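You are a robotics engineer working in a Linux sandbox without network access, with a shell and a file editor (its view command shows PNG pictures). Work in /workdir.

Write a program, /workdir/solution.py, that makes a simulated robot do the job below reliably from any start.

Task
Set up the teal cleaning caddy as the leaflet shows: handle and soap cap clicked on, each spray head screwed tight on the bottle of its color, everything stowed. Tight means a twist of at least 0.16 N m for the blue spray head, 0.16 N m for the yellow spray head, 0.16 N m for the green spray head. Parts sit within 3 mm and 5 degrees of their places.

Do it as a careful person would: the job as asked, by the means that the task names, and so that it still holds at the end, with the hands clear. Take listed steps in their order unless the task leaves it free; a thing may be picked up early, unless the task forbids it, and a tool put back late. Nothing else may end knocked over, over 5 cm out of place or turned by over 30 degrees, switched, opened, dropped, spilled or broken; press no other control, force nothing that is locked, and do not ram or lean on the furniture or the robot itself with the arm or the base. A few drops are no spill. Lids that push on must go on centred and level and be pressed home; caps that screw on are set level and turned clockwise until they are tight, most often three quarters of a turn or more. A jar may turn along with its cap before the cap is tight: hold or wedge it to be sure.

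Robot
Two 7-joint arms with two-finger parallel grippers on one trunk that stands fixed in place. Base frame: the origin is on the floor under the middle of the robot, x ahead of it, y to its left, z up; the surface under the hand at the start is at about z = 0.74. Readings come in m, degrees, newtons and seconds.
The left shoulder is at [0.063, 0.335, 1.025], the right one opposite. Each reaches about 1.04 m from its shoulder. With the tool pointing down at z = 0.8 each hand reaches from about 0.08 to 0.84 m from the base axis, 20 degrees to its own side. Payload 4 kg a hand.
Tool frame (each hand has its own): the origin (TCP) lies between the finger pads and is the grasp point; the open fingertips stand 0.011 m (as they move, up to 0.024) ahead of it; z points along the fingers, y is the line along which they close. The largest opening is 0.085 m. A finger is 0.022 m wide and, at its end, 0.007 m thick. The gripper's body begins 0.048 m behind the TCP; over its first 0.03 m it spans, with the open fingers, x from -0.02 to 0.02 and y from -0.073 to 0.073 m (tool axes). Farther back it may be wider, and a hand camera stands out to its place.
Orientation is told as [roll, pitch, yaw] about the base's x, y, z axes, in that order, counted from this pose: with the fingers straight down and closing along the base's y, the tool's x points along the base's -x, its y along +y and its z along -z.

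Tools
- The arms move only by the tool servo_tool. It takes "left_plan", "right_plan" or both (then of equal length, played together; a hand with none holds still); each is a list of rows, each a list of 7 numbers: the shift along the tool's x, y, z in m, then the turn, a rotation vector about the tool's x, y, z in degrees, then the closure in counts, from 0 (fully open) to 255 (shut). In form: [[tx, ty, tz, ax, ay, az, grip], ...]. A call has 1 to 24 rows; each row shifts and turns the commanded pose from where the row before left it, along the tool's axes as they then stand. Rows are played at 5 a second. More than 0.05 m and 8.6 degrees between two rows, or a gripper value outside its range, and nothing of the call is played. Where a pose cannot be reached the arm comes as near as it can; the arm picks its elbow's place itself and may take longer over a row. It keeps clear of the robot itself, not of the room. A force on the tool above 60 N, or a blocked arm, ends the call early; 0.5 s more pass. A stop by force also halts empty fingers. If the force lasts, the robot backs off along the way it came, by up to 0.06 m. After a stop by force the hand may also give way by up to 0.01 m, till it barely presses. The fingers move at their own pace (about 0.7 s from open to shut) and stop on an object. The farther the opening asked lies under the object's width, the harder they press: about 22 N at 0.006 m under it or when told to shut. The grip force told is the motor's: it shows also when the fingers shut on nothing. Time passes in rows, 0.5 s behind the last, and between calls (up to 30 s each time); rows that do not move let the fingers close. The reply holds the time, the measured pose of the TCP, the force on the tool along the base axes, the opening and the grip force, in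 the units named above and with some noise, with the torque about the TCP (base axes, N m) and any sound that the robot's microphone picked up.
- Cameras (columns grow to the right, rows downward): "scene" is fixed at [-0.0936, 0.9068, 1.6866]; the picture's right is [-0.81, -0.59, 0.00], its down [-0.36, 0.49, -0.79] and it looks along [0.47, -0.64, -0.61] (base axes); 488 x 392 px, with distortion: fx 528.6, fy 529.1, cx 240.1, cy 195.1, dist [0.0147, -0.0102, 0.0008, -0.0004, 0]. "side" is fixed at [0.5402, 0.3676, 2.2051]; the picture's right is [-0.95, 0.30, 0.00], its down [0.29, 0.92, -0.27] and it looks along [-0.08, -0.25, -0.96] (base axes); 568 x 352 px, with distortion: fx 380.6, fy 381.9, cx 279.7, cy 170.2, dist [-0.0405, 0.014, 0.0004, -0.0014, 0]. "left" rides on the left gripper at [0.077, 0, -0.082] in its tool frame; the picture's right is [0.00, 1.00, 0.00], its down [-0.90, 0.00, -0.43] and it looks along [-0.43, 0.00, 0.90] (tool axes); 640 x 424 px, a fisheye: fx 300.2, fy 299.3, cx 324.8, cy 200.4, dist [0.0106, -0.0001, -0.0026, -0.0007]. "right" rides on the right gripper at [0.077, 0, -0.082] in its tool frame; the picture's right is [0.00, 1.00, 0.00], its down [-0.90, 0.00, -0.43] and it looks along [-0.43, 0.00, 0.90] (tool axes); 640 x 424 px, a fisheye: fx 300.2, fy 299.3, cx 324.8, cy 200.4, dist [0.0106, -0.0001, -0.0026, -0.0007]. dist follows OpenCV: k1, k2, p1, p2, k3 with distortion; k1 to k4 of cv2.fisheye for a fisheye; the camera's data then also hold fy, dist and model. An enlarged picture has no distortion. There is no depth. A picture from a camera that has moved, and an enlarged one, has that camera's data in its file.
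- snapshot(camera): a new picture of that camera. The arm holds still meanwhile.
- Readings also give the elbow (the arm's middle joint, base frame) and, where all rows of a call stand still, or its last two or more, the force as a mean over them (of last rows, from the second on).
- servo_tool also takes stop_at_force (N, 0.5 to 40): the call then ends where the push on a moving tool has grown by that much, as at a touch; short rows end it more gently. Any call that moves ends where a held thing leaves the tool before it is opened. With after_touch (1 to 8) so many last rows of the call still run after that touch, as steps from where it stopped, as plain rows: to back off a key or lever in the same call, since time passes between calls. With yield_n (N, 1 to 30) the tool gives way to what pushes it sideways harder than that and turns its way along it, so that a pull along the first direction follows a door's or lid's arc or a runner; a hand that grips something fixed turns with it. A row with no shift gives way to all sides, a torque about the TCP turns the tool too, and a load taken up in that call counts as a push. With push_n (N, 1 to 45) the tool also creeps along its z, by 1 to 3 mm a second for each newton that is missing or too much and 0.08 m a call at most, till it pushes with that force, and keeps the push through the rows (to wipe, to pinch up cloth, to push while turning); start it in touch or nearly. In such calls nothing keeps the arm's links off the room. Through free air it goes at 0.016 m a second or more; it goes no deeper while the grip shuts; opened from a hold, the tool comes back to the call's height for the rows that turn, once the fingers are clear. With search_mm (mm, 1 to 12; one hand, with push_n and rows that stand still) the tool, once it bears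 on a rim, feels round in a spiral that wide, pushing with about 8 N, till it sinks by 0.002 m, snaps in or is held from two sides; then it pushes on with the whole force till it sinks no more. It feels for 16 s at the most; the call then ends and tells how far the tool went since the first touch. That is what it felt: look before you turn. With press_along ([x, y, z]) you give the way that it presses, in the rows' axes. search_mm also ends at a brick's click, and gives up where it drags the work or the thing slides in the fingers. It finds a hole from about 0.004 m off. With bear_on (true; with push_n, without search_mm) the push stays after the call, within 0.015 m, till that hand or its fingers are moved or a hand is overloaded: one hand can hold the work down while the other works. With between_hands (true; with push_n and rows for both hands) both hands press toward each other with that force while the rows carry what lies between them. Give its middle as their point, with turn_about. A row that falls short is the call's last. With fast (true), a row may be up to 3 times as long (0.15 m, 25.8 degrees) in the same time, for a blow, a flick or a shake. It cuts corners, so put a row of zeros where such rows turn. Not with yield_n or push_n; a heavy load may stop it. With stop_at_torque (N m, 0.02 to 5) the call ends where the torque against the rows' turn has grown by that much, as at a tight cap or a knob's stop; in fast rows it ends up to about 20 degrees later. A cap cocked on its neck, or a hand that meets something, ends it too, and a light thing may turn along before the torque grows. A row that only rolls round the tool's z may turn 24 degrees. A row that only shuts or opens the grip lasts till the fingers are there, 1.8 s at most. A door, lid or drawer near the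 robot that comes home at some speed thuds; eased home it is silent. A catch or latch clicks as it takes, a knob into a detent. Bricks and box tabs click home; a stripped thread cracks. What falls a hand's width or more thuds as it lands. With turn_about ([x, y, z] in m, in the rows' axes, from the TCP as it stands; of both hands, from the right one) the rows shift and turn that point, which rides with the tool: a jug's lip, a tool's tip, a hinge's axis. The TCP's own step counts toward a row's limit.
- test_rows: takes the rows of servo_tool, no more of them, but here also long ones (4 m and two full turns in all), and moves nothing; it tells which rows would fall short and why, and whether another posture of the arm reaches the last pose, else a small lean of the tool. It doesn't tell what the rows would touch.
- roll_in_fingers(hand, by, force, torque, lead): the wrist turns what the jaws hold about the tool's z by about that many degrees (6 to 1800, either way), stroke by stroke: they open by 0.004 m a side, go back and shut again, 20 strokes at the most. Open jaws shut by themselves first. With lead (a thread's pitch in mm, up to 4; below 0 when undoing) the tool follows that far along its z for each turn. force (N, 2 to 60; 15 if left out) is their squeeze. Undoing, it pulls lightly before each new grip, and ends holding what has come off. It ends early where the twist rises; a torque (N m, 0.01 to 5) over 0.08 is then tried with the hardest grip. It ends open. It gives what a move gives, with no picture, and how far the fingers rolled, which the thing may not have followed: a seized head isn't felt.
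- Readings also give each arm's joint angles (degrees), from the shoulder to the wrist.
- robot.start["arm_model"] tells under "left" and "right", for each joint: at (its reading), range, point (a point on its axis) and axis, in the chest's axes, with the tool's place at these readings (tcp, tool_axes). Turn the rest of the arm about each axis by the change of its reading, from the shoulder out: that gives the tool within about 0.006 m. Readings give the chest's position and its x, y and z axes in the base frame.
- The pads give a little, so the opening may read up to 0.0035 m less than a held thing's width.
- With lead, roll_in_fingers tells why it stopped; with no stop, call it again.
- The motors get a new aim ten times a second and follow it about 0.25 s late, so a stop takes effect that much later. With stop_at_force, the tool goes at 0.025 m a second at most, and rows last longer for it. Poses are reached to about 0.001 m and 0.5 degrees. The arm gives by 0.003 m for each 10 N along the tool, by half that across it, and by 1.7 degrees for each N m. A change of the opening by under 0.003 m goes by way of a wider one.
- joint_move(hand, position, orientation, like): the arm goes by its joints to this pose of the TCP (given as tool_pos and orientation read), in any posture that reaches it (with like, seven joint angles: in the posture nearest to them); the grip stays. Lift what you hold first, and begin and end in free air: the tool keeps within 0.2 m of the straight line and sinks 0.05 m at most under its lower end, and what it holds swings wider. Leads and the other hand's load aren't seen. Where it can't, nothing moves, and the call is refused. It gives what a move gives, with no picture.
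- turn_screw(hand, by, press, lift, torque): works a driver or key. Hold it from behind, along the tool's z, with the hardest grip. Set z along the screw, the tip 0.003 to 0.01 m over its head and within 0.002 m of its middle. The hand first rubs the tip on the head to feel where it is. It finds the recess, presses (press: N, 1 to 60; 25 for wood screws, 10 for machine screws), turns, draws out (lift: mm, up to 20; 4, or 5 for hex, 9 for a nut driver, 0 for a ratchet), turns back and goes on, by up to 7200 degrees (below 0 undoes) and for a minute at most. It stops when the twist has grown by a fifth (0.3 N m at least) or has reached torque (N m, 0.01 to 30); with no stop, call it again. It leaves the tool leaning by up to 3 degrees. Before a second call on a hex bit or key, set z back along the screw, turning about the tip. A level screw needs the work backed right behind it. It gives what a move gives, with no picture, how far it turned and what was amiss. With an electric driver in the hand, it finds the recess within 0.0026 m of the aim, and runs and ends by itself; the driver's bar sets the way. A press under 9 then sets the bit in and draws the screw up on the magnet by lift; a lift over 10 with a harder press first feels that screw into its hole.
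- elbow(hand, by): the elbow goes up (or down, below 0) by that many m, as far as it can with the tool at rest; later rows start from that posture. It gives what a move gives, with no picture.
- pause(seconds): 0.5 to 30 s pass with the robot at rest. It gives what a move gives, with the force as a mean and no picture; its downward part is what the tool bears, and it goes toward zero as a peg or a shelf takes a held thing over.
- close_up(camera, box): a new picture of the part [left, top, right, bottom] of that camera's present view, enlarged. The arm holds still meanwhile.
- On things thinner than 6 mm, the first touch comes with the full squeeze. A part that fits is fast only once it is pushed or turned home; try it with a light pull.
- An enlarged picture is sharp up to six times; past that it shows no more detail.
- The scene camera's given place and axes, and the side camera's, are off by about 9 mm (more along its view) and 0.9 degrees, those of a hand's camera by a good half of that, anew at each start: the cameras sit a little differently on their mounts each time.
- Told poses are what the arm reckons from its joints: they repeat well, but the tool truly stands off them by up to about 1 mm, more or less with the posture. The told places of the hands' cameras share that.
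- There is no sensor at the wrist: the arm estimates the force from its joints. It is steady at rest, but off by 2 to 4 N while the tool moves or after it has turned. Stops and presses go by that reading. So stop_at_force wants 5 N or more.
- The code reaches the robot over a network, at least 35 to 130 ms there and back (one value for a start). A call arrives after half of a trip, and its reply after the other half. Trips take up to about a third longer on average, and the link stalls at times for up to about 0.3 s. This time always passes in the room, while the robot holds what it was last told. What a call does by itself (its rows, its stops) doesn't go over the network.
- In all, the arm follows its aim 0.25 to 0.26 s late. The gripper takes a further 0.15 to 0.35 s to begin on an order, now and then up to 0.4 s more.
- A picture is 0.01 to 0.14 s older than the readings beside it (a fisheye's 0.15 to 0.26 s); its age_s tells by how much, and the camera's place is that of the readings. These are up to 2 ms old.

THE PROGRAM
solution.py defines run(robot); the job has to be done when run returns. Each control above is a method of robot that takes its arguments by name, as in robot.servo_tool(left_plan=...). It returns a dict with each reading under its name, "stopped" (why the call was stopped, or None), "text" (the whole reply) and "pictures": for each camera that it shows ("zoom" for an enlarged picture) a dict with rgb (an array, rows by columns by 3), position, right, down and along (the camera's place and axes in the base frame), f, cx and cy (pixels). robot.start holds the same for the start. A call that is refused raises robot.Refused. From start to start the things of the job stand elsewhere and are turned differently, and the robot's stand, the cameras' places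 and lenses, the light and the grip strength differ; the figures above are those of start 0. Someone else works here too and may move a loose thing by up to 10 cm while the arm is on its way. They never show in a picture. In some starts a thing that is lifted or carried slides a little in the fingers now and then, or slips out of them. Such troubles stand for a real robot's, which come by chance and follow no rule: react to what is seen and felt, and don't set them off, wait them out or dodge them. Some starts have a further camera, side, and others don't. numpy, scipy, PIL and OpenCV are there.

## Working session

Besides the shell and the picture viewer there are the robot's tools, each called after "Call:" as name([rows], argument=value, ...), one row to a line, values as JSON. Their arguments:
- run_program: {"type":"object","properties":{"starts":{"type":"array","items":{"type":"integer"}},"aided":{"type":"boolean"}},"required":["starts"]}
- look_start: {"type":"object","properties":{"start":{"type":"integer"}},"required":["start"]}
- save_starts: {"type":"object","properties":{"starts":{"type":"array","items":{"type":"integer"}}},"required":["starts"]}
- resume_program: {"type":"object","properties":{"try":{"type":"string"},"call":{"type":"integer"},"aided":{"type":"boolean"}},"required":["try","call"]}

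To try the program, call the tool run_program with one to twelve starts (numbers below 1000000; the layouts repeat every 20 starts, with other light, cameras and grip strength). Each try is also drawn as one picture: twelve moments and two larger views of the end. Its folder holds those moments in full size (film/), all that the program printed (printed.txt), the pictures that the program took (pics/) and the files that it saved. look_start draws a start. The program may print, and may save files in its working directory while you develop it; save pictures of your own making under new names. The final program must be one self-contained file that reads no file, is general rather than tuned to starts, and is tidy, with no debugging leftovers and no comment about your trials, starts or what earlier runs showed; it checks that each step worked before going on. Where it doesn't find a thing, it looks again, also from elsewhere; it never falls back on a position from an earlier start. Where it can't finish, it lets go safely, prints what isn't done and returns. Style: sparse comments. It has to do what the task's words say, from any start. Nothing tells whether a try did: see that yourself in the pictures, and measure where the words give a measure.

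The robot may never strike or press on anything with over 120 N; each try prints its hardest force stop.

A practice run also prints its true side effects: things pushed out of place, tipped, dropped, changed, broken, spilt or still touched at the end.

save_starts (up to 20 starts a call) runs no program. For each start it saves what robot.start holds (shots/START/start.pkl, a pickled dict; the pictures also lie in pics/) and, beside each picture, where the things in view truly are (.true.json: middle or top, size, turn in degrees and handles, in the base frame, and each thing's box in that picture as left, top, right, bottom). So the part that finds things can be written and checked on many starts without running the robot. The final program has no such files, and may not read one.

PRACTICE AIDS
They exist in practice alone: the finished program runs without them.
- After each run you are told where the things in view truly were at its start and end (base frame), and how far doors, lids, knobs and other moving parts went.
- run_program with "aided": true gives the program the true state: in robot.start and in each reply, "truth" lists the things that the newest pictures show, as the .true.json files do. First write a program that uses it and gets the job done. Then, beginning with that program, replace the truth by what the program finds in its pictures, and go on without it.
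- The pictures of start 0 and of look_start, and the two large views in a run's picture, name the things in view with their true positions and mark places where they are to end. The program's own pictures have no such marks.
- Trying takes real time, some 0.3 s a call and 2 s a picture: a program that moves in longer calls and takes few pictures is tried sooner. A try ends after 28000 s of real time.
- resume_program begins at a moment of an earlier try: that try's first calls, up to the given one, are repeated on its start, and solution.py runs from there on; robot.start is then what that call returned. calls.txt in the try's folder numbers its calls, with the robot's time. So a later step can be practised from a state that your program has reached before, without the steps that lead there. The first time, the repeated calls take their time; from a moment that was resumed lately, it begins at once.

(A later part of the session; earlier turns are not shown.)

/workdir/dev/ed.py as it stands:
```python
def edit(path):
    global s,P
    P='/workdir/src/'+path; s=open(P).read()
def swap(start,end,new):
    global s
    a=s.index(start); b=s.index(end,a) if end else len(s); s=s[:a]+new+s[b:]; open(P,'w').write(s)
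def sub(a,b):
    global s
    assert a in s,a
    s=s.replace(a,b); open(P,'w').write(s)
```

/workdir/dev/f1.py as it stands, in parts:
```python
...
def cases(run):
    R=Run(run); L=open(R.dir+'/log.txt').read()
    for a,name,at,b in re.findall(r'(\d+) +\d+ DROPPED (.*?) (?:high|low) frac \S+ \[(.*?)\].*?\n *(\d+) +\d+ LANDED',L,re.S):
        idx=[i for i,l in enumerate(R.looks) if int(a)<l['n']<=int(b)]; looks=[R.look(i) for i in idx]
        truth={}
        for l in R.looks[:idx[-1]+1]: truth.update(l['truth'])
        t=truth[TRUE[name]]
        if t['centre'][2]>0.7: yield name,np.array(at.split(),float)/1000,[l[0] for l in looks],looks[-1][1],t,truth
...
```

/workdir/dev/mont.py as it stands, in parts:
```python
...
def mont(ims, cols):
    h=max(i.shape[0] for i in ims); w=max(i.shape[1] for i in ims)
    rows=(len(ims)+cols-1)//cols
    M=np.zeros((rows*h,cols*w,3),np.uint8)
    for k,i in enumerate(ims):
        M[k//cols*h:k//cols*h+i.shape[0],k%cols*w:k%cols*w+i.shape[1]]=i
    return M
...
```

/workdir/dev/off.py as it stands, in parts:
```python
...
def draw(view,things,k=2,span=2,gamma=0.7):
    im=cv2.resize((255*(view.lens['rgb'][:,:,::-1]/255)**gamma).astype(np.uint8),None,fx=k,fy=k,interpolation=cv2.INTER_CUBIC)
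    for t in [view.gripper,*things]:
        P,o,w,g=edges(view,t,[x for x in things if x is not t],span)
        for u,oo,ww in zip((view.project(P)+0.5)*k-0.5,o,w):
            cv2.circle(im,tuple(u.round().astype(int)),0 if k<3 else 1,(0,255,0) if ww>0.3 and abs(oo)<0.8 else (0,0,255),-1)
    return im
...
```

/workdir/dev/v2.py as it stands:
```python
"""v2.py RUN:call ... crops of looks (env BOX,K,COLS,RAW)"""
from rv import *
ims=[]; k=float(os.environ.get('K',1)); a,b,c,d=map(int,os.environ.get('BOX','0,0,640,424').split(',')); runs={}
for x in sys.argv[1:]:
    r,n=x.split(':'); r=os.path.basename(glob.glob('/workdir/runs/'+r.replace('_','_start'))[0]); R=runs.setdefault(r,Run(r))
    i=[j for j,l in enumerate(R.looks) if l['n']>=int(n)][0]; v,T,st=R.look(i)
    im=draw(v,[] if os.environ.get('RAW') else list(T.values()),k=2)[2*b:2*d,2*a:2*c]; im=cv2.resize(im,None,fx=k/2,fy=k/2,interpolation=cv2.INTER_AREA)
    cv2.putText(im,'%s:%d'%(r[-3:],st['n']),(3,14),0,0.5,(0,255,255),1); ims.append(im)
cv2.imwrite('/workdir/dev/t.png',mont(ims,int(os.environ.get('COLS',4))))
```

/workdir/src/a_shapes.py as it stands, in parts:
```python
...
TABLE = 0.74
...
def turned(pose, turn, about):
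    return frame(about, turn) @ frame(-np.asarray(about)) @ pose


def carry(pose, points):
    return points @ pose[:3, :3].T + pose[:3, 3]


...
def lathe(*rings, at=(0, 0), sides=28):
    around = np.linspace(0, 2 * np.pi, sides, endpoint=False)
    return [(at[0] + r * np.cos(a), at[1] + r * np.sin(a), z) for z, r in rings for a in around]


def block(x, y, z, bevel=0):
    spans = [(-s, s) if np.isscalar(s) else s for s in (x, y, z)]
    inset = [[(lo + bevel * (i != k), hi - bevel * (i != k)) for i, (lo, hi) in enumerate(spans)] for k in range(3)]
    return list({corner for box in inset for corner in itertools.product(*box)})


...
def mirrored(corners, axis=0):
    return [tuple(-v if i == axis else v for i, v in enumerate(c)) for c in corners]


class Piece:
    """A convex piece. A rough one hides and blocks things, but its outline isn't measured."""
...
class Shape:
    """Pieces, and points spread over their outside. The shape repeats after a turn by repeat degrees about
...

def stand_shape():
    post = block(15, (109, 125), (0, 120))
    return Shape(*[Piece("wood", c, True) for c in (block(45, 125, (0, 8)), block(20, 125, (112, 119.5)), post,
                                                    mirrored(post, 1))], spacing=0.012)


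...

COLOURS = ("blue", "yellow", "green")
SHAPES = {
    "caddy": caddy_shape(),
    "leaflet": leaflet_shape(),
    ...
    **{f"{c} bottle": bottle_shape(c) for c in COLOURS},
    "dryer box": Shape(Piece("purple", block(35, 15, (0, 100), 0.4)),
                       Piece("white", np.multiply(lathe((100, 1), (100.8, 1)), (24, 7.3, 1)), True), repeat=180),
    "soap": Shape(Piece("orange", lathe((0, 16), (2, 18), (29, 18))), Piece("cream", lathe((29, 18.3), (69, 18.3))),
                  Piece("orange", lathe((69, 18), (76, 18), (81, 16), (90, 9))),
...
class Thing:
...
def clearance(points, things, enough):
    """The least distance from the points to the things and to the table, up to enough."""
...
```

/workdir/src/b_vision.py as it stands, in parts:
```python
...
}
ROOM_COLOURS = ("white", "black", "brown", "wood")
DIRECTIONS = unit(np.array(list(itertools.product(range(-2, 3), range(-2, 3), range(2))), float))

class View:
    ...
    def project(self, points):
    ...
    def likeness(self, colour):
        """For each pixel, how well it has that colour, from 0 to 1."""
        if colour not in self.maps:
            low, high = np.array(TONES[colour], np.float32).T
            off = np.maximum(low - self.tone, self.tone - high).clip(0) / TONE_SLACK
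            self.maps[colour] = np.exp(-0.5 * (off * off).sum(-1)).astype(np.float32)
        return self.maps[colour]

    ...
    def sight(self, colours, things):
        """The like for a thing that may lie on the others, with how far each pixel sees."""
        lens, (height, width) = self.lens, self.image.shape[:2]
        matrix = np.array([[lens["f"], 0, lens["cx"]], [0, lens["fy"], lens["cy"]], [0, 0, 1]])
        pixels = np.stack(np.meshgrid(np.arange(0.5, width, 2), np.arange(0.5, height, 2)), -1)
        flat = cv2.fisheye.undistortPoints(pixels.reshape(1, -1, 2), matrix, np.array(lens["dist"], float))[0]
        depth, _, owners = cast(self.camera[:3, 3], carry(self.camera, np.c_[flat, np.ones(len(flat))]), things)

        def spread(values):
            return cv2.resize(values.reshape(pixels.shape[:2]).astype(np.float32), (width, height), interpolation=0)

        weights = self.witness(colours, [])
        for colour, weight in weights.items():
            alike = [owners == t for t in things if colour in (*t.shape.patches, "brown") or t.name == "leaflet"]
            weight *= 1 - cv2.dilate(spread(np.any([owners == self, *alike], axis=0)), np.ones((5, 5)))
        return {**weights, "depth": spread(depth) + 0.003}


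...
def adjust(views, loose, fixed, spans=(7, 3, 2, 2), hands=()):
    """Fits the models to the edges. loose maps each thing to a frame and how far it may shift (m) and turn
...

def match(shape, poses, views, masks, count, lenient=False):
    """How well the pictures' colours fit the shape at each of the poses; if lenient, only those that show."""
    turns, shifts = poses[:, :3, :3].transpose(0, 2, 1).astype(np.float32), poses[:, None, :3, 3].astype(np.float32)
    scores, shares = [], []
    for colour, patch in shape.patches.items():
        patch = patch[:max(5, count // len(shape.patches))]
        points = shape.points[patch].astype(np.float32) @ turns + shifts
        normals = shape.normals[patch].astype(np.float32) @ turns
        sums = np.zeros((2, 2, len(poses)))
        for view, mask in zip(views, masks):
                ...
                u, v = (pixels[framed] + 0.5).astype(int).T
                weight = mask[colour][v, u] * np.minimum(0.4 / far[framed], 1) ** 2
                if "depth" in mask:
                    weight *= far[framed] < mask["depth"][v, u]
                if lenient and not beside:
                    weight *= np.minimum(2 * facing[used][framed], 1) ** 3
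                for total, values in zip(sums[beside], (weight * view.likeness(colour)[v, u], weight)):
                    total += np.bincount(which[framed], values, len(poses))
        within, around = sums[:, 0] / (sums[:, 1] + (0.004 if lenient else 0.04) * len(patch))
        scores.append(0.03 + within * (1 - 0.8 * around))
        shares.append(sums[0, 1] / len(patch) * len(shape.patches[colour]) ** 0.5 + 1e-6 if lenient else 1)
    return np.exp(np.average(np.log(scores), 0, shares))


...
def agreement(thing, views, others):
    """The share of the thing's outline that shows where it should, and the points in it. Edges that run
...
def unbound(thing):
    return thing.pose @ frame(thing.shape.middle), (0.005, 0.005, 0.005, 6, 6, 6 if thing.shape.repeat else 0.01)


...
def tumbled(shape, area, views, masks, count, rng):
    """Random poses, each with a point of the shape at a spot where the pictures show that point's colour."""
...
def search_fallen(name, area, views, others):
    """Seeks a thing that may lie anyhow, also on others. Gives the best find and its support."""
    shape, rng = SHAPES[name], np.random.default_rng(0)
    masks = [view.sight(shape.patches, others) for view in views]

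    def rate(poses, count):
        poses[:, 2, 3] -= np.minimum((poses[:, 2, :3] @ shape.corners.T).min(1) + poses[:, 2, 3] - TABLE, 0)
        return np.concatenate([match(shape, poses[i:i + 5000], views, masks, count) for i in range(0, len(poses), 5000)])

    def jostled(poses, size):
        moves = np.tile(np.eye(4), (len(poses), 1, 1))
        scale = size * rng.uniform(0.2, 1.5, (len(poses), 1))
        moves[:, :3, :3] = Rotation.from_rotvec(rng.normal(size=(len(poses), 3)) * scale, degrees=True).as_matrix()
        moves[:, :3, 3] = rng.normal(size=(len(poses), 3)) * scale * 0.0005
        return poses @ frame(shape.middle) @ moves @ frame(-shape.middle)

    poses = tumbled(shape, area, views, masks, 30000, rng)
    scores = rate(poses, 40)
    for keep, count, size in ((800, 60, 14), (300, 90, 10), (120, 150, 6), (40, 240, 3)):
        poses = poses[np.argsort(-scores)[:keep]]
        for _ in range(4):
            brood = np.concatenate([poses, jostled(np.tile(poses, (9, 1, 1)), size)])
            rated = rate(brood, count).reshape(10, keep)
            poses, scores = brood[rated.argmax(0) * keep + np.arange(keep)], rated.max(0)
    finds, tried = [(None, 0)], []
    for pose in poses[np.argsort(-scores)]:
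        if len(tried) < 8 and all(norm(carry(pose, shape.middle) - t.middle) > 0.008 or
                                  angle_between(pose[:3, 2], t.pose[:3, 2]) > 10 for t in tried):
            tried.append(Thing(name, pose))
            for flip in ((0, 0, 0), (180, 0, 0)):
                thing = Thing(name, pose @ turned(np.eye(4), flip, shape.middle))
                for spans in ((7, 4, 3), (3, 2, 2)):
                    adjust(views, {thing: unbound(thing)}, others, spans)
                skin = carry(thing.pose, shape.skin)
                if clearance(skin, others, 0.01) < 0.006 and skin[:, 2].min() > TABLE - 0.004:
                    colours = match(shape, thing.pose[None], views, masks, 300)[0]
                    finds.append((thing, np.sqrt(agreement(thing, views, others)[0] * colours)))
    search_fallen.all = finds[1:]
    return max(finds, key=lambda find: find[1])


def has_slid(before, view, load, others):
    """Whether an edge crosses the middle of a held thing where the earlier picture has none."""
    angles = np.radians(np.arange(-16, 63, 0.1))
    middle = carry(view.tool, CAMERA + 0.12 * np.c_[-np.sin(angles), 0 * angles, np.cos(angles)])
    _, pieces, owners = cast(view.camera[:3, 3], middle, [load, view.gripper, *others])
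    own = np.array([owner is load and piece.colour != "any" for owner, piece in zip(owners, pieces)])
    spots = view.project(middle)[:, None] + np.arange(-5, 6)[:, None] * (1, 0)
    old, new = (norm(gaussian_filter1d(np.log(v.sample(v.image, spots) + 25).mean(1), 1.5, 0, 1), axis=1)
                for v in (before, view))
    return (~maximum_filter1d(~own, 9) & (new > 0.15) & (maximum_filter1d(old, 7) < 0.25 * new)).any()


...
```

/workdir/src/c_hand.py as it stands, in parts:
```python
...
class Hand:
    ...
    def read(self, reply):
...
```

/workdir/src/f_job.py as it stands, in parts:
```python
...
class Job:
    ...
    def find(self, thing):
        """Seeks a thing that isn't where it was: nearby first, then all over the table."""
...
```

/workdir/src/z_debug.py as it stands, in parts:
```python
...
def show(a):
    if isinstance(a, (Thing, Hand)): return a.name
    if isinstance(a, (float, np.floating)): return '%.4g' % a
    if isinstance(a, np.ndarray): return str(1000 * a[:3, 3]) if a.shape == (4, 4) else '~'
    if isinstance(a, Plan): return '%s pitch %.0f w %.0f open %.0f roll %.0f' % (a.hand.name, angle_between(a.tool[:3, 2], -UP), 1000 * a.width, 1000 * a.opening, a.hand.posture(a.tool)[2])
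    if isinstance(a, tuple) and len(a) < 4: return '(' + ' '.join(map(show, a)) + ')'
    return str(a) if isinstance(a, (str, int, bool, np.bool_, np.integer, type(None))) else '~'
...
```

View /workdir/dev/t.png

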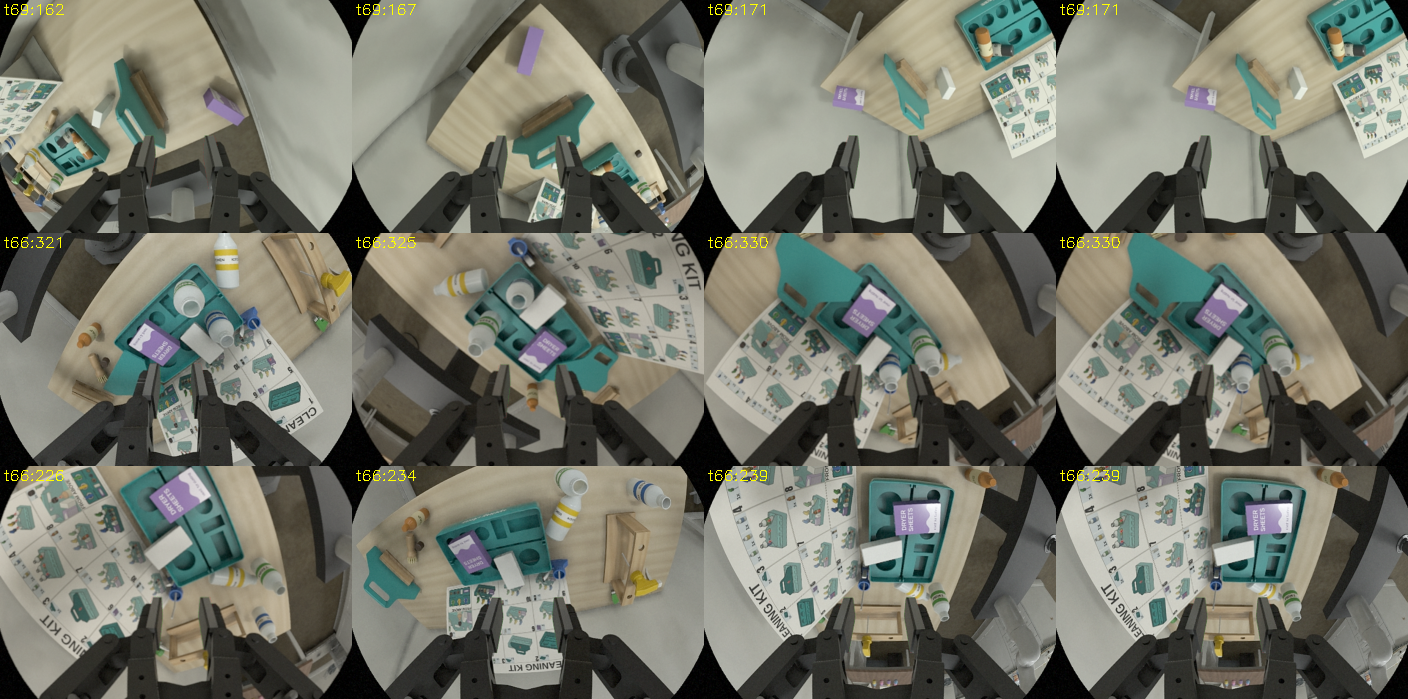

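```bash
cd /workdir && cat > /tmp/e1.py <<'EOF'
exec(open('/workdir/dev/ed.py').read())
edit('a_shapes.py')
swap('''    "dryer box": Shape(''','''    "soap": Shape''','''    "dryer box": box_shape(),
''')
sub('''def stand_shape():''','''def box_shape():
    band, oval = block(32, (14.9, 15.8), (3, 22)), np.multiply(lathe((100, 1), (100.8, 1)), (24, 7.3, 1))
    return Shape(Piece("purple", block(35, 15, (0, 100), 0.4)),
                 *[Piece("white", c, True) for c in (band, mirrored(band, 1), oval)], repeat=180)


def stand_shape():''')
edit('b_vision.py')
sub('''if colour in (*t.shape.patches, "brown") or t.name == "leaflet"]''','''if colour in (*t.shape.patches, "brown")]''')
sub('''def match(shape, poses, views, masks, count, lenient=False):
    """How well the pictures' colours fit the shape at each of the poses; if lenient, only those that show."""''',
'''def match(shape, poses, views, masks, count, lenient=False, doubt=0.04):
    """How well the pictures' colours fit the shape at each of the poses; if lenient, only those that show.
    The more doubt, the more of the shape has to show."""''')
sub('''        within, around = sums[:, 0] / (sums[:, 1] + (0.004 if lenient else 0.04) * len(patch))
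''','''        unseen = doubt * len(patch) * (0.1 if lenient else 1)
        sums[0, 0] += 0.4 * unseen * ("depth" in masks[0] and colour in PALE and len(shape.patches) > 1)
        within, around = sums[:, 0] / (sums[:, 1] + unseen)
''')
sub('''ROOM_COLOURS = ("white", "black", "brown", "wood")
''','''ROOM_COLOURS, PALE = ("white", "black", "brown", "wood"), ("white", "cream", "bristle")
''')
sub('''        return np.concatenate([match(shape, poses[i:i + 5000], views, masks, count) for i in range(0, len(poses), 5000)])
''','''        return np.concatenate([match(shape, batch, views, masks, count, doubt=0.25)
                               for batch in np.array_split(poses, len(poses) // 5000 + 1)])
''')
sub('''                if clearance(skin, others, 0.01) < 0.006 and skin[:, 2].min() > TABLE - 0.004:
''','''                if clearance(skin, others, 0.01) < 0.006 and clearance(skin, solid, 0.01) > -0.006:
''')
sub('''    finds, tried = [(None, 0)], []
''','''    finds, tried, solid = [(None, 0)], [], [t for t in others if t.name not in HOLLOW]
''')
edit('a_shapes.py')
sub('''COLOURS = ("blue", "yellow", "green")
''','''COLOURS = ("blue", "yellow", "green")
HOLLOW = ("caddy", "stand", "holder", "soap", *[f"{c} bottle" for c in COLOURS])
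''')
EOF
python3 /tmp/e1.py; cd dev && export OMP_NUM_THREADS=1 OPENBLAS_NUM_THREADS=1 && ( (python3 f1.py 69; python3 f1.py 67) > /tmp/f69.txt 2>&1 & (python3 f1.py 66; python3 f1.py 72) > /tmp/f66.txt 2>&1; wait); cat /tmp/f69.txt /tmp/f66.txt
```

```text
brush         0.70/0.30/0.00 err [ 0.5  1.5 -2.3] tilt 88/87  4s
bag roll      0.65/0.61/0.00 err [0.3 0.2 0.6] tilt 60/60  4s
soap cap      0.69/0.66/0.00 err [ 0.5  0.6 -1.7] tilt 179/0  5s
soap          0.70/0.54/0.00 err [ 0.2 -0.3 -0.5] tilt 91/90  5s
eraser        0.65/0.65/0.00 err [ 0.1  0.7 -0.3] tilt 0/0  7s
dryer box     0.66/0.36/0.00 err [-0.6 -0.4 -0.6] tilt 90/90  7s
green head    0.74/0.39/0.00 err [-1.  -0.4  0.8] tilt 71/70  8s
yellow head   0.72/0.32/0.00 err [-0.1  0.5 -2. ] tilt 112/113  8s
green bottle  0.70/0.61/0.29 err [0.4 0.6 1.3] tilt 0/0  8s
yellow bottle 0.73/0.53/0.00 err [0.3 0.3 0.4] tilt 91/90  9s
blue bottle   0.79/0.56/0.00 err [ 1.   0.2 -1.2] tilt 91/90  7s
handle        0.78/0.45/0.00 err [ 0.3  0.1 -0.5] tilt 55/55  6s
yellow head   0.71/0.61/0.00 err [-0.2 -0.8  1. ] tilt 103/100  7s
dryer box none
eraser        0.66/0.65/0.00 err [ 0.6 -0.3 -2.2] tilt 1/180  6s
brush         0.59/0.28/0.00 err [ 0.3  0.2 -0.6] tilt 88/87  5s
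brush         0.79/0.00/0.00 err [ 0.7 -0.5 -1.7] tilt 88/87  4s
soap          0.75/0.59/0.00 err [ 0.6 -0.9 -0.6] tilt 1/0  4s
eraser        0.72/0.71/0.00 err [0.5 0.  0. ] tilt 0/0  5s
dryer box     0.60/0.30/0.00 err [ 0.7 -0.  -0.9] tilt 90/90  5s
green head    0.67/0.41/0.41 err [ 1.3  1.2 -1.5] tilt 99/100  6s
yellow head   0.63/0.35/0.35 err [0.5 0.4 0.3] tilt 2/0  8s
blue head     0.57/0.42/0.29 err [-0.8 -0.9  0.5] tilt 174/174  8s
green bottle  0.63/0.51/0.00 err [ 0.8 -0.5  1.4] tilt 1/0  9s
blue bottle   0.23/0.22/0.00 err [ 46.7  66.5 -21.7] tilt 127/0  10s
handle        0.79/0.34/0.34 err [-0.2 -1.  -1.7] tilt 91/91  8s
yellow head   0.52/0.42/0.42 err [-0.4 -1.   3.3] tilt 99/96  8s
green head    0.32/0.00/0.00 err [-4.7  4.1 50.6] tilt 138/78  7s
dryer box     0.51/0.42/0.00 err [-2.7  0.2  6.2] tilt 84/69  6s
eraser        0.72/0.72/0.00 err [-0.6 -0.4 -0.7] tilt 179/0  5s
soap          0.60/0.52/0.00 err [-0.3 -0.3  0.8] tilt 28/28  7s
bag roll      0.25/0.25/0.24 err [152.5  19.9 -18.5] tilt 112/0  8s
brush         0.77/0.31/0.00 err [-0.3  0.1 -0.4] tilt 88/87  6s
```

```bash
cd /workdir/dev && K=0.55 RAW=1 COLS=4 python3 v2.py 026_72:224 026_72:228 026_72:231 026_72:236 026_72:253 026_72:258 026_72:261 026_72:265 026_72:352 026_72:355 026_72:358 026_72:362  026_67:290 026_67:296 026_67:300 026_67:305; python3 - <<'EOF'
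import cv2,numpy as np
a=cv2.imread('/workdir/dev/t.png'); b=cv2.imread('/workdir/dev/f72.png')[:300]; b=cv2.copyMakeBorder(b,0,0,0,a.shape[1]-b.shape[1],0); cv2.imwrite('/workdir/dev/t.png',np.vstack([a,b]))
EOF
```

```text
(no output)
```

View /workdir/dev/t.png

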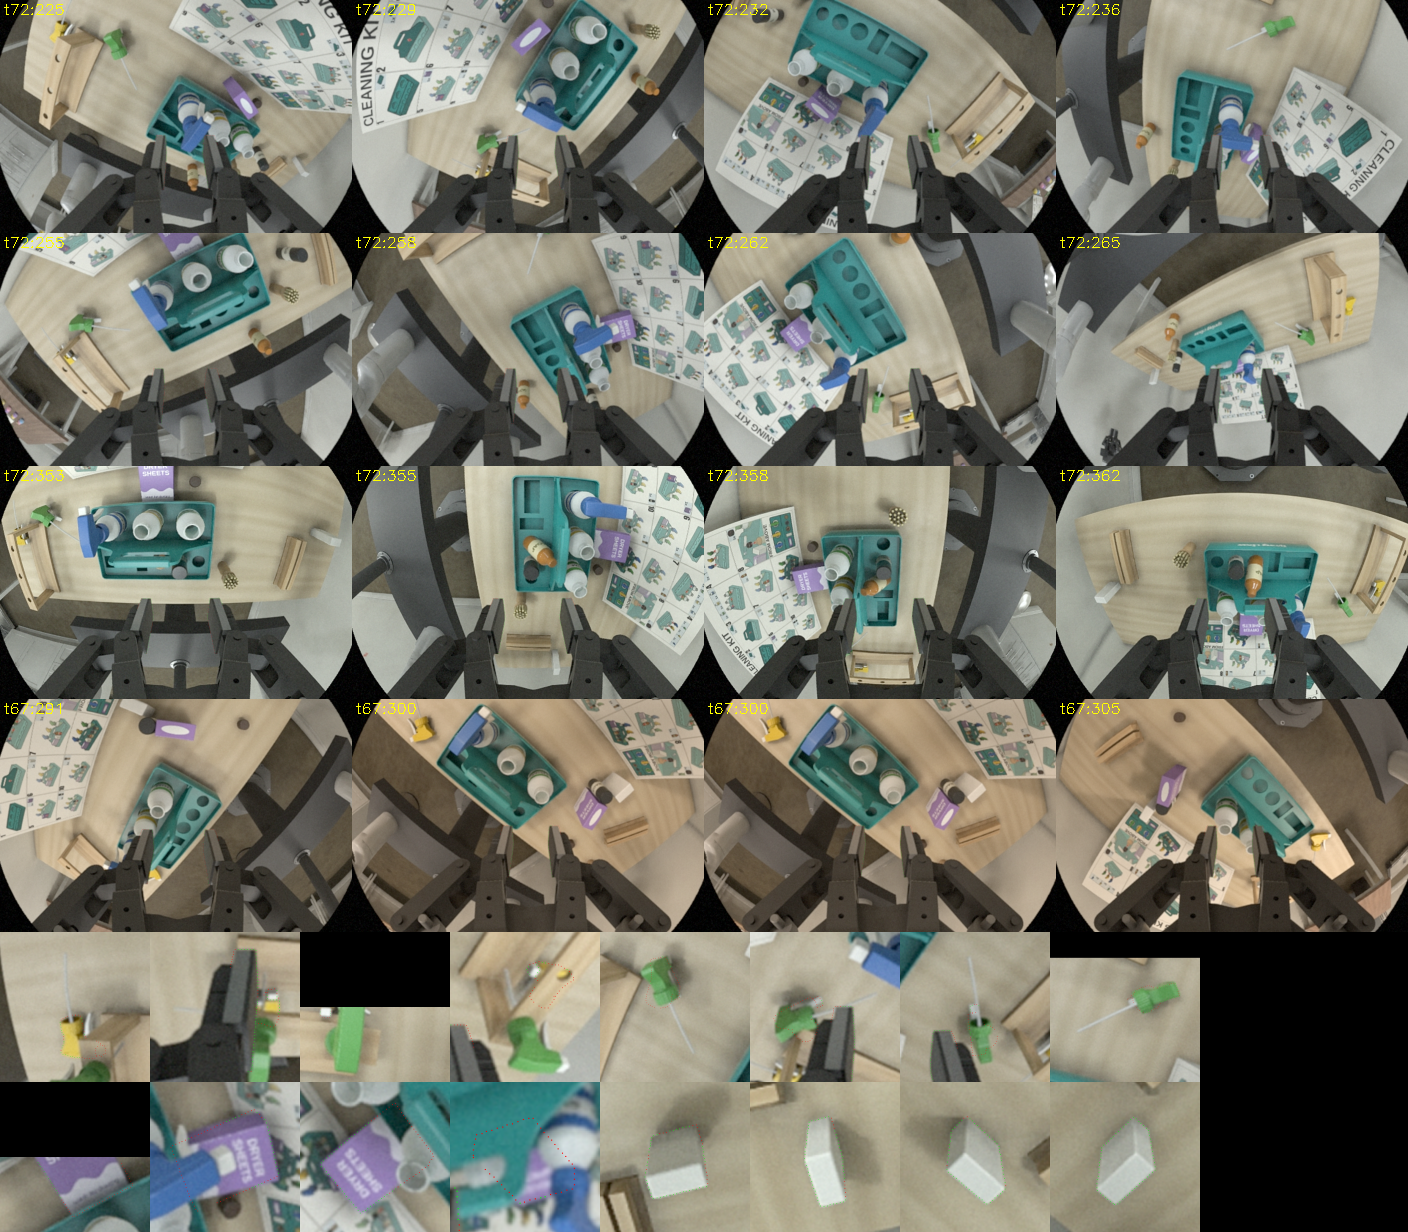

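```bash
cd /workdir && cat > /tmp/e1.py <<'EOF'
exec(open('/workdir/dev/ed.py').read())
edit('b_vision.py')
swap('''                skin = carry(thing.pose, shape.skin)
''','''    search_fallen.all''','''                skin = carry(thing.pose, shape.skin)
                likely = clearance(skin, others, 0.01) < 0.006 and clearance(carry(thing.pose, bulk), solid, 0.01) > -0.006
                colours = match(shape, thing.pose[None], views, masks, 300)[0]
                finds.append((thing, np.sqrt(agreement(thing, views, others)[0] * colours) * (1 if likely else 0.8)))
''')
sub('''    masks = [view.sight(shape.patches, others) for view in views]
''','''    masks = [view.sight(shape.patches, others) for view in views]
    bulk = np.concatenate([piece.corners for piece in shape.pieces if piece.colour != "any"])
''')
sub("poses[:, 2, :3] @ shape.corners.T","poses[:, 2, :3] @ bulk.T")
EOF
python3 /tmp/e1.py; cd dev && export OMP_NUM_THREADS=1 OPENBLAS_NUM_THREADS=1 && ( (python3 f1.py 67; python3 f1.py 69 head box) > /tmp/f69.txt 2>&1 & (python3 f1.py 72) > /tmp/f66.txt 2>&1; wait); cat /tmp/f69.txt /tmp/f66.txt; (python3 t8.py 40 42 43 46 47 48 > /tmp/r1.txt 2>&1; python3 t8.py 50 53 54 55 56 58 > /tmp/r2.txt 2>&1) > /dev/null 2>&1 &
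```

```text
yellow head   0.71/0.62/0.00 err [-0.1 -0.8  0.7] tilt 103/100  6s
dryer box     0.73/0.37/0.00 err [ 0.6 -0.  -1.5] tilt 1/0  5s
eraser        0.66/0.65/0.00 err [ 0.6 -0.3 -2.2] tilt 1/180  6s
brush         0.59/0.28/0.00 err [ 0.3  0.2 -0.6] tilt 88/87  4s
dryer box     0.66/0.36/0.19 err [-0.6 -0.4 -0.6] tilt 90/90  7s
green head    0.74/0.51/0.51 err [-1.1 -0.7  1.5] tilt 71/70  8s
yellow head   0.72/0.35/0.31 err [-0.2  0.4 -1.8] tilt 112/113  8s
yellow head   0.51/0.47/0.37 err [-1.1 -4.3  9.5] tilt 103/96  7s
green head    0.30/0.27/0.27 err [  9.8   7.  -26.8] tilt 21/78  7s
dryer box     0.51/0.42/0.00 err [-2.7  0.2  6.2] tilt 84/69  5s
eraser        0.72/0.72/0.24 err [-0.6 -0.4 -0.7] tilt 179/0  5s
soap          0.60/0.52/0.00 err [-0.3 -0.3  0.8] tilt 28/28  7s
bag roll      0.25/0.25/0.24 err [152.5  19.9 -18.5] tilt 112/0  9s
brush         0.77/0.31/0.00 err [-0.3  0.1 -0.4] tilt 88/87  5s
```

```bash
cd /workdir/dev && export OMP_NUM_THREADS=1 && cat > f2.py <<'EOF'
from f1 import *
for name,at,views,T,t,truth in cases('026_start72'):
    if name!='green head': continue
    others=list(T.values()); c=np.array(t['centre']); ims=[]; print([o.name for o in others])
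    th,sc=search_fallen(name,(c[0]-.1,c[0]+.1,c[1]-.1,c[1]+.1),views,others)
    masks=[v.sight(th.shape.patches,others) for v in views]
    for x,s in search_fallen.all: print('%.2f'%s,1000*(x.middle-c),round(x.tilt),'%.2f %.2f'%(agreement(x,views,others)[0],match(x.shape,x.pose[None],views,masks,300)[0]))
    for v,m in zip(views,masks):
        u=(v.project(np.array([c]))[0]*3).astype(int)+300
        L=np.stack([v.likeness('white')*m['white'],v.likeness('green')*m['green'],0.3*(1-m['green'])],-1); L=cv2.resize((255*L).astype(np.uint8),None,fx=3,fy=3)
        for im in (draw(v,[th],k=3),L): ims.append(cv2.copyMakeBorder(im,300,300,300,300,0)[u[1]-150:u[1]+150,u[0]-150:u[0]+150])
    cv2.imwrite('t.png',mont(ims,4))
EOF
python3 f2.py
```

```text
['caddy', 'handle', 'blue head', 'stand', 'holder', 'blue bottle', 'yellow bottle', 'green bottle', 'dryer box', 'soap', 'bag roll', 'brush', 'leaflet', 'eraser', 'soap cap']
0.27 [ -6.3 -13.2  56. ] 123 0.22 0.53
0.08 [-2.3 -8.4 44. ] 57 0.05 0.20
0.27 [-15.1  -5.4  55. ] 121 0.25 0.48
0.06 [-11.6  -8.1  46.2] 54 0.04 0.14
0.26 [-5.1 -8.9 65.7] 132 0.22 0.49
0.07 [ 2.1 -4.4 55.5] 44 0.06 0.13
0.28 [ -6.2 -14.1  50.3] 119 0.23 0.55
0.06 [ -6.  -14.5  44.4] 61 0.04 0.15
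0.25 [-11.4  -3.1  65.8] 131 0.21 0.47
0.07 [-1.2 -3.  52.8] 41 0.04 0.19
0.32 [ 25.2  32.5 -33.8] 9 0.19 0.52
0.09 [ 28.8  34.5 -25.4] 165 0.07 0.16
0.27 [-12.7  -7.3  58.4] 124 0.23 0.50
0.06 [ -4.9 -15.2  53.1] 52 0.04 0.14
0.27 [ -2.4 -16.7  54.2] 122 0.23 0.49
0.07 [ -6.4 -15.2  51.2] 58 0.05 0.18
```

View /workdir/dev/t.png

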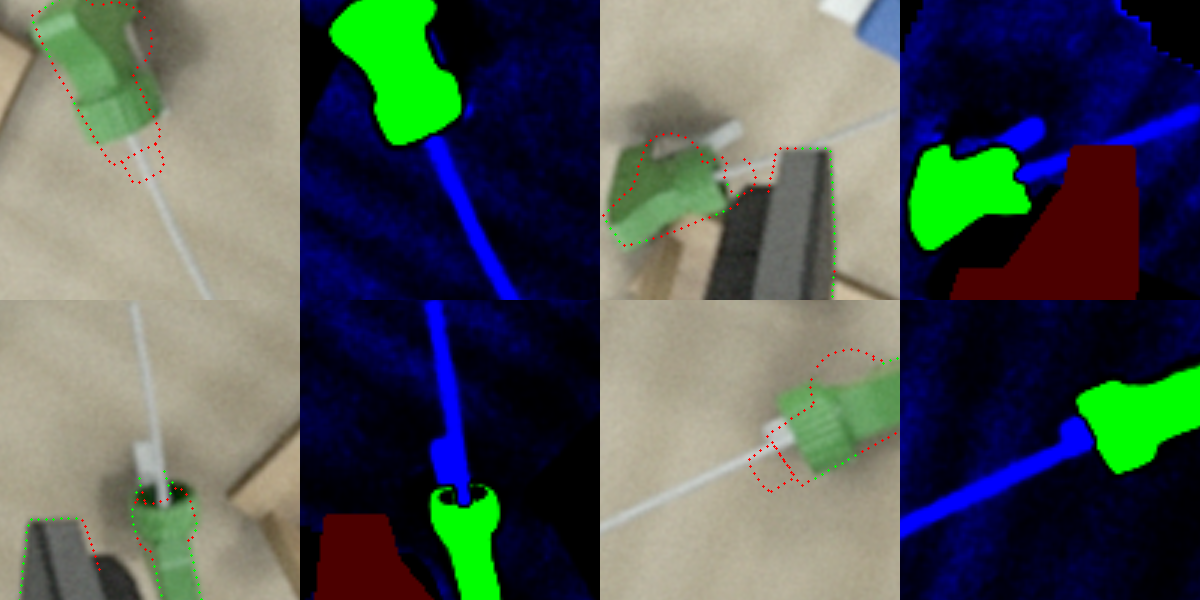

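```bash
cd /workdir && cat > /tmp/e1.py <<'EOF'
exec(open('/workdir/dev/ed.py').read())
edit('b_vision.py')
swap('''    poses = tumbled(shape, area''','''    search_fallen.all''','''    def distinct(poses, scores, count):
        poses = poses[np.argsort(-scores)]
        traits = np.c_[poses[:, :3] @ np.r_[shape.middle, 1] / 0.03, 1.5 * poses[:, :3, 2], poses[:, :3, 0] * bool(shape.repeat)]
        return poses[np.sort(np.unique(traits.round(), axis=0, return_index=True)[1])[:count]]

    poses = tumbled(shape, area, views, masks, 30000, rng)
    scores = rate(poses, 40)
    for keep, count, size in ((800, 60, 14), (300, 90, 10), (120, 150, 6), (40, 240, 3)):
        poses = distinct(poses, scores, keep)
        for _ in range(4):
            brood = np.concatenate([poses, jostled(np.tile(poses, (9, 1, 1)), size)])
            rated = rate(brood, count).reshape(10, -1)
            poses, scores = brood[rated.argmax(0) * len(poses) + np.arange(len(poses))], rated.max(0)
    finds, solid = [], [t for t in others if t.name not in HOLLOW]
    poses = distinct(poses, scores, 12)
    for pose in (*poses, *poses[:3] @ turned(np.eye(4), (180, 0, 0), shape.middle)):
        thing = Thing(name, pose)
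        for spans in ((7, 4, 3), (3, 2, 2)):
            adjust(views, {thing: unbound(thing)}, others, spans)
        floating = clearance(carry(thing.pose, shape.skin), others, 0.01) > 0.006
        sunk = clearance(carry(thing.pose, bulk), solid, 0.01) < -0.006
        colours = match(shape, thing.pose[None], views, masks, 300)[0]
        finds.append((thing, np.sqrt(agreement(thing, views, others)[0] * colours) * (0.8 if floating or sunk else 1)))
''')
sub("search_fallen.all = finds[1:]","search_fallen.all = finds")
sub('''        sums[0, 0] += 0.4 * unseen * ("depth" in masks[0] and colour in PALE and len(shape.patches) > 1)
        within, around = sums[:, 0] / (sums[:, 1] + unseen)
''','''        minor = "depth" in masks[0] and colour in PALE and len(shape.patches) > 1
        within, around = (sums[:, 0] + [[0.4 * unseen * minor], [0]]) / (sums[:, 1] + unseen)
''')
sub("if lenient else 1)\n    return np.exp","if lenient else 1 - 0.6 * minor)\n    return np.exp")
EOF
python3 /tmp/e1.py; cd dev && export OMP_NUM_THREADS=1 OPENBLAS_NUM_THREADS=1 && for s in 72 66 67 69; do python3 f1.py $s; done; cat /tmp/r1.txt
```

```text
yellow head   0.46/0.42/0.40 err [-0.7  2.5 -0.4] tilt 59/96  7s
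green head    0.66/0.37/0.31 err [-0.8 -0.7  0.8] tilt 80/78  8s
dryer box     0.62/0.35/0.35 err [-0.   0.3  0.9] tilt 71/69  7s
eraser        0.72/0.72/0.24 err [-0.6 -0.4 -0.1] tilt 0/0  6s
soap          0.61/0.53/0.32 err [-0.3 -0.4  0.8] tilt 28/28  9s
bag roll      0.38/0.35/0.24 err [-0.  -0.4  1.3] tilt 0/0  8s
brush         0.78/0.39/0.34 err [-0.4  0.1 -0.6] tilt 89/87  7s
brush         0.76/0.41/0.00 err [ 0.7 -0.5 -1.8] tilt 88/87  6s
soap          0.73/0.56/0.20 err [ 0.6 -0.9 -0.6] tilt 1/0  8s
eraser        0.72/0.71/0.00 err [0.5 0.  0. ] tilt 0/0  7s
dryer box     0.61/0.39/0.00 err [ 0.7 -0.  -0.9] tilt 90/90  8s
green head    0.67/0.51/0.42 err [ 2.2  1.8 -4.2] tilt 96/100  9s
yellow head   0.67/0.40/0.40 err [0.5 0.4 0.3] tilt 2/0  8s
blue head     0.35/0.31/0.31 err [1.7 0.1 1. ] tilt 164/174  8s
green bottle  0.65/0.51/0.26 err [ 0.8 -0.5  1.4] tilt 1/0  11s
blue bottle   0.49/0.42/0.22 err [ 1.2 -0.2  0.6] tilt 0/0  10s
handle        0.79/0.39/0.39 err [-0.2 -1.  -1.6] tilt 91/91  8s
yellow head   0.72/0.50/0.35 err [-0.1 -0.9  1. ] tilt 103/100  8s
dryer box     0.75/0.47/0.00 err [ 0.5 -0.1 -1.5] tilt 1/0  8s
eraser        0.65/0.65/0.00 err [ 0.6 -0.3 -1.9] tilt 1/180  7s
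brush         0.55/0.34/0.17 err [ 0.2  0.2 -0.8] tilt 88/87  7s
brush         0.67/0.33/0.32 err [ 0.5  1.4 -2. ] tilt 88/87  8s
bag roll      0.62/0.57/0.00 err [0.3 0.2 0.6] tilt 60/60  8s
soap cap      0.68/0.65/0.32 err [ 0.5  0.7 -1.7] tilt 179/0  6s
soap          0.70/0.55/0.00 err [ 0.2 -0.3 -0.4] tilt 91/90  9s
eraser        0.65/0.65/0.00 err [ 0.1  0.7 -0.3] tilt 0/0  7s
dryer box     0.69/0.49/0.20 err [-0.6 -0.4 -0.6] tilt 90/90  6s
green head    0.73/0.57/0.44 err [-1.4 -1.3  2.9] tilt 73/70  9s
yellow head   0.73/0.39/0.38 err [-0.2  0.4 -1.4] tilt 112/113  8s
green bottle  0.71/0.63/0.31 err [0.4 0.6 1.3] tilt 0/0  10s
yellow bottle 0.71/0.53/0.21 err [0.3 0.3 0.4] tilt 91/90  10s
blue bottle   0.79/0.57/0.29 err [ 1.   0.2 -1.2] tilt 91/90  9s
handle        0.78/0.34/0.29 err [ 0.3  0.1 -0.6] tilt 55/55  7s
40 56s cca .41/.40 hha .67/.20 bhe .61/.19 yhe .62/.26 ghe .60/.20 bbo .54/.17 ybo .55/.16 gbo .60/.12 dbo .70/.00 sso .65/.00 bro .48/.14 bbr .74/.22 lle .75/.00 eer .80/.00 sca .62/.34 [ 0.771 -0.091] -92 0.94
42 67s cca .64/.54 hha .65/.20 bhe .61/.32 yhe .65/.00 ghe .69/.00 bbo .53/.17 ybo .52/.15 gbo .60/.00 dbo .69/.00 sso .69/.00 bro .77/.00 bbr .61/.26 lle .74/.43 eer .61/.27 sca .58/.24 [ 0.784 -0.034] -90 0.9
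43 61s cca .65/.53 hha .68/.00 bhe .61/.19 yhe .62/.00 ghe .65/.00 bbo .54/.19 ybo .50/.00 gbo .53/.00 dbo .66/.00 sso .69/.00 bro .62/.10 bbr .71/.29 lle .80/.00 eer .63/.00 sca .69/.24 [0.836 0.012] -90 0.94
46 78s cca .58/.49 hha .69/.00 bhe .63/.00 yhe .63/.00 ghe .61/.16 bbo .45/.16 ybo .56/.00 gbo .53/.14 dbo .66/.00 sso .65/.00 bro .55/.13 bbr .65/.15 lle .67/.26 eer .71/.00 sca .64/.29 [ 0.777 -0.03 ] -91 0.95
```

```bash
cd /workdir && cat > /tmp/e1.py <<'EOF'
exec(open('/workdir/dev/ed.py').read())
edit('b_vision.py')
swap('''    poses = tumbled(shape, area''','''def has_slid''','''    def fitted(pose):
        thing = Thing(name, pose)
        for spans in ((7, 4, 3), (3, 2, 2)):
            adjust(views, {thing: unbound(thing)}, others, spans)
        floating = clearance(carry(thing.pose, shape.skin), others, 0.01) > 0.006
        sunk = clearance(carry(thing.pose, bulk), [t for t in others if t.name not in HOLLOW], 0.01) < -0.006
        colours = match(shape, thing.pose[None], views, masks, 300)[0]
        return thing, np.sqrt(agreement(thing, views, others)[0] * colours) * (0.8 if floating or sunk else 1)

    poses = tumbled(shape, area, views, masks, 30000, rng)
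    scores = rate(poses, 40)
    for keep, count, size in ((800, 60, 14), (300, 90, 10), (120, 150, 6), (40, 240, 3)):
        poses = distinct(poses, scores, keep)
        for _ in range(4):
            brood = np.concatenate([poses, jostled(np.tile(poses, (9, 1, 1)), size)])
            rated = rate(brood, count).reshape(10, -1)
            poses, scores = brood[rated.argmax(0) * len(poses) + np.arange(len(poses))], rated.max(0)
    poses = distinct(poses, scores, 12)
    poses, best = [*poses, *poses[:3] @ turned(np.eye(4), (180, 0, 0), shape.middle)], (None, 0)
    for size in (5, 3, 0):
        best = max([best, *map(fitted, poses)], key=lambda find: find[1])
        poses = jostled(np.tile(best[0].pose, (5, 1, 1)), size) if best[1] > 0.25 else []
    return best


''')
EOF
python3 /tmp/e1.py; cd dev && sed -i 's/rest=max(.*/rest=far=0/; /far=max/d' f1.py; export OMP_NUM_THREADS=1 OPENBLAS_NUM_THREADS=1 && for s in 72 66 67 69; do python3 f1.py $s head; done; cat /tmp/r1.txt /tmp/r2.txt | cut -c1-230
```

```text
yellow head   0.47/0.00/0.00 err [-2.3  5.1 -1.8] tilt 58/96  9s
green head    0.67/0.00/0.00 err [-0.8 -0.7  0.7] tilt 80/78  10s
green head    0.68/0.00/0.00 err [ 1.1  0.9 -0.8] tilt 100/100  9s
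yellow head   0.67/0.00/0.00 err [0.5 0.4 0.3] tilt 2/0  9s
blue head     0.55/0.00/0.00 err [-0.6 -0.8  0.4] tilt 174/174  8s
yellow head   0.72/0.00/0.00 err [-0.2 -1.   2. ] tilt 104/100  9s
green head    0.73/0.00/0.00 err [-0.8  0.2 -0.7] tilt 69/70  10s
yellow head   0.73/0.00/0.00 err [-0.2  0.4 -1.4] tilt 112/113  9s
40 56s cca .41/.40 hha .67/.20 bhe .61/.19 yhe .62/.26 ghe .60/.20 bbo .54/.17 ybo .55/.16 gbo .60/.12 dbo .70/.00 sso .65/.00 bro .48/.14 bbr .74/.22 lle .75/.00 eer .80/.00 sca .62/.34 [ 0.771 -0.091] -92 0.94
42 67s cca .64/.54 hha .65/.20 bhe .61/.32 yhe .65/.00 ghe .69/.00 bbo .53/.17 ybo .52/.15 gbo .60/.00 dbo .69/.00 sso .69/.00 bro .77/.00 bbr .61/.26 lle .74/.43 eer .61/.27 sca .58/.24 [ 0.784 -0.034] -90 0.9
43 61s cca .65/.53 hha .68/.00 bhe .61/.19 yhe .62/.00 ghe .65/.00 bbo .54/.19 ybo .50/.00 gbo .53/.00 dbo .66/.00 sso .69/.00 bro .62/.10 bbr .71/.29 lle .80/.00 eer .63/.00 sca .69/.24 [0.836 0.012] -90 0.94
46 78s cca .58/.49 hha .69/.00 bhe .63/.00 yhe .63/.00 ghe .61/.16 bbo .45/.16 ybo .56/.00 gbo .53/.14 dbo .66/.00 sso .65/.00 bro .55/.13 bbr .65/.15 lle .67/.26 eer .71/.00 sca .64/.29 [ 0.777 -0.03 ] -91 0.95
47 70s cca .60/.53 hha .59/.22 bhe .58/.27 yhe .51/.27 ghe .62/.00 bbo .66/.00 ybo .49/.16 gbo .50/.17 dbo .69/.00 sso .74/.00 bro .67/.00 bbr .76/.19 lle .71/.25 eer .70/.39 sca .70/.29 [0.878 0.039] -88 0.99
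48 47s cca .63/.54 hha .68/.00 bhe .74/.00 yhe .71/.00 ghe .68/.00 bbo .64/.16 ybo .65/.21 gbo .65/.00 dbo .76/.00 sso .75/.00 bro .76/.00 bbr .74/.31 lle .66/.31 eer .75/.00 sca .74/.19 [ 0.886 -0.026] -91 1.04
50 60s cca .50/.42 hha .63/.18 bhe .66/.00 yhe .64/.00 ghe .68/.13 bbo .53/.18 ybo .55/.00 gbo .68/.00 dbo .72/.00 sso .75/.00 bro .68/.00 bbr .63/.24 lle .75/.00 eer .70/.00 sca .68/.20 [0.834 0.065] -90 0.95
```

```bash
cd /workdir && grep -h "left the tool" runs/026*/log.txt | cut -c1-150; awk '$1>=69 && $1<=82' runs/026_start66/log.txt | sed -E 's/ +/ /g' | cut -c1-140;  awk '$1>=186 && $1<=196' runs/026_start66/log.txt | sed -E 's/ +/ /g' | cut -c1-140; awk '$1>=62 && $1<=72' runs/026_start69/log.txt | sed -E 's/ +/ /g' | cut -c1-140
```

```text
 162   350   stopped: stopped in row 1 (left hand): the held thing left the tool
 250   477   stopped: stopped in row 7 (left hand): the held thing left the tool
 70 171 DROPTEST soap
 70 171 plan_move soap caddy (caddy [ 16. -50. 4.] 0.036) 0.02 -> (0.1027 right pitch 0 w 37 open 67 roll 3) 
 71 175 travel right [ 406.3 -152.8 891. ] -> None [ 32. 22. 6. 111. -3. 47. 6.]
 72 175 measure soap 0.3 -> (0.7337 152) by [-0.1 0.2 -0. ] 0.0 
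 74 180 feel right [ 406.3 -152.5 818. ] 10 -> False lag [ 0. 0.9 -0.6] w 66.7/0 F [1. 0.6 0.9]
 77 182 measure soap 0.3 -> (0.7469 254) by [-0.1 -0.4 -0.1] 0.0 
 78 184 jaws right 0 -> None lag [-0.2 -0.5 -0.1] w 35.7/23 F [0.9 0.4 0.4]
 81 189 heard: thud
 81 189 DROPPED soap low frac 0.20 [490.7 -29.8 880.4] lowest 829
 186 406 feel left [673.9 360. 913.1] 10 -> False lag [-0. -0.2 -1.3] w 49.9/0 F [-0.6 0.6 0.4]
 190 409 measure yellow head 0.3 -> (0.5201 171) by [ 0.2 -0.2 -0. ] 0.4 err [-0.6 -1. 0.4] yaw 0.9 tilt 0.0/0
 191 411 jaws left 0 -> None lag [-0.8 -0.5 0.5] w 19.5/23 F [ 0.7 0.8 -0.7]
 195 417 heard: thud
 195 417 DROPPED yellow head high frac 0.04 [ 669.1 330.6 1035.6] lowest 955
 62 170 travel right [353.5 -84.3 809. ] -> None [ 23. 34. -24. 116. 23. 35. -32.]
 63 170 measure soap cap 0.3 -> (0.567 68) by [-0.1 -0. -0. ] 0.0 err [-0.6 0.7 -0. ] yaw 0.0 tilt 0.0/0
 65 174 feel right [353.4 -84.3 768. ] 10 -> False lag [-0.1 0. 0.1] w 56.4/0 F [-1.2 -0.4 1.6]
 67 175 measure soap cap 0.3 -> (0.473 87) by [-0.6 -0.3 -0. ] 0.0 err [-1.2 0.3 -0. ] yaw 0.0 tilt 0.0/0
 68 177 jaws right 0 -> None lag [0.1 0.1 0.2] w 25.7/37 F [-1.5 -0.3 1.3]
 71 183 heard: thud
 71 183 DROPPED soap cap high frac 0.38 [ 447.3 -118.6 965.2] lowest 955
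```

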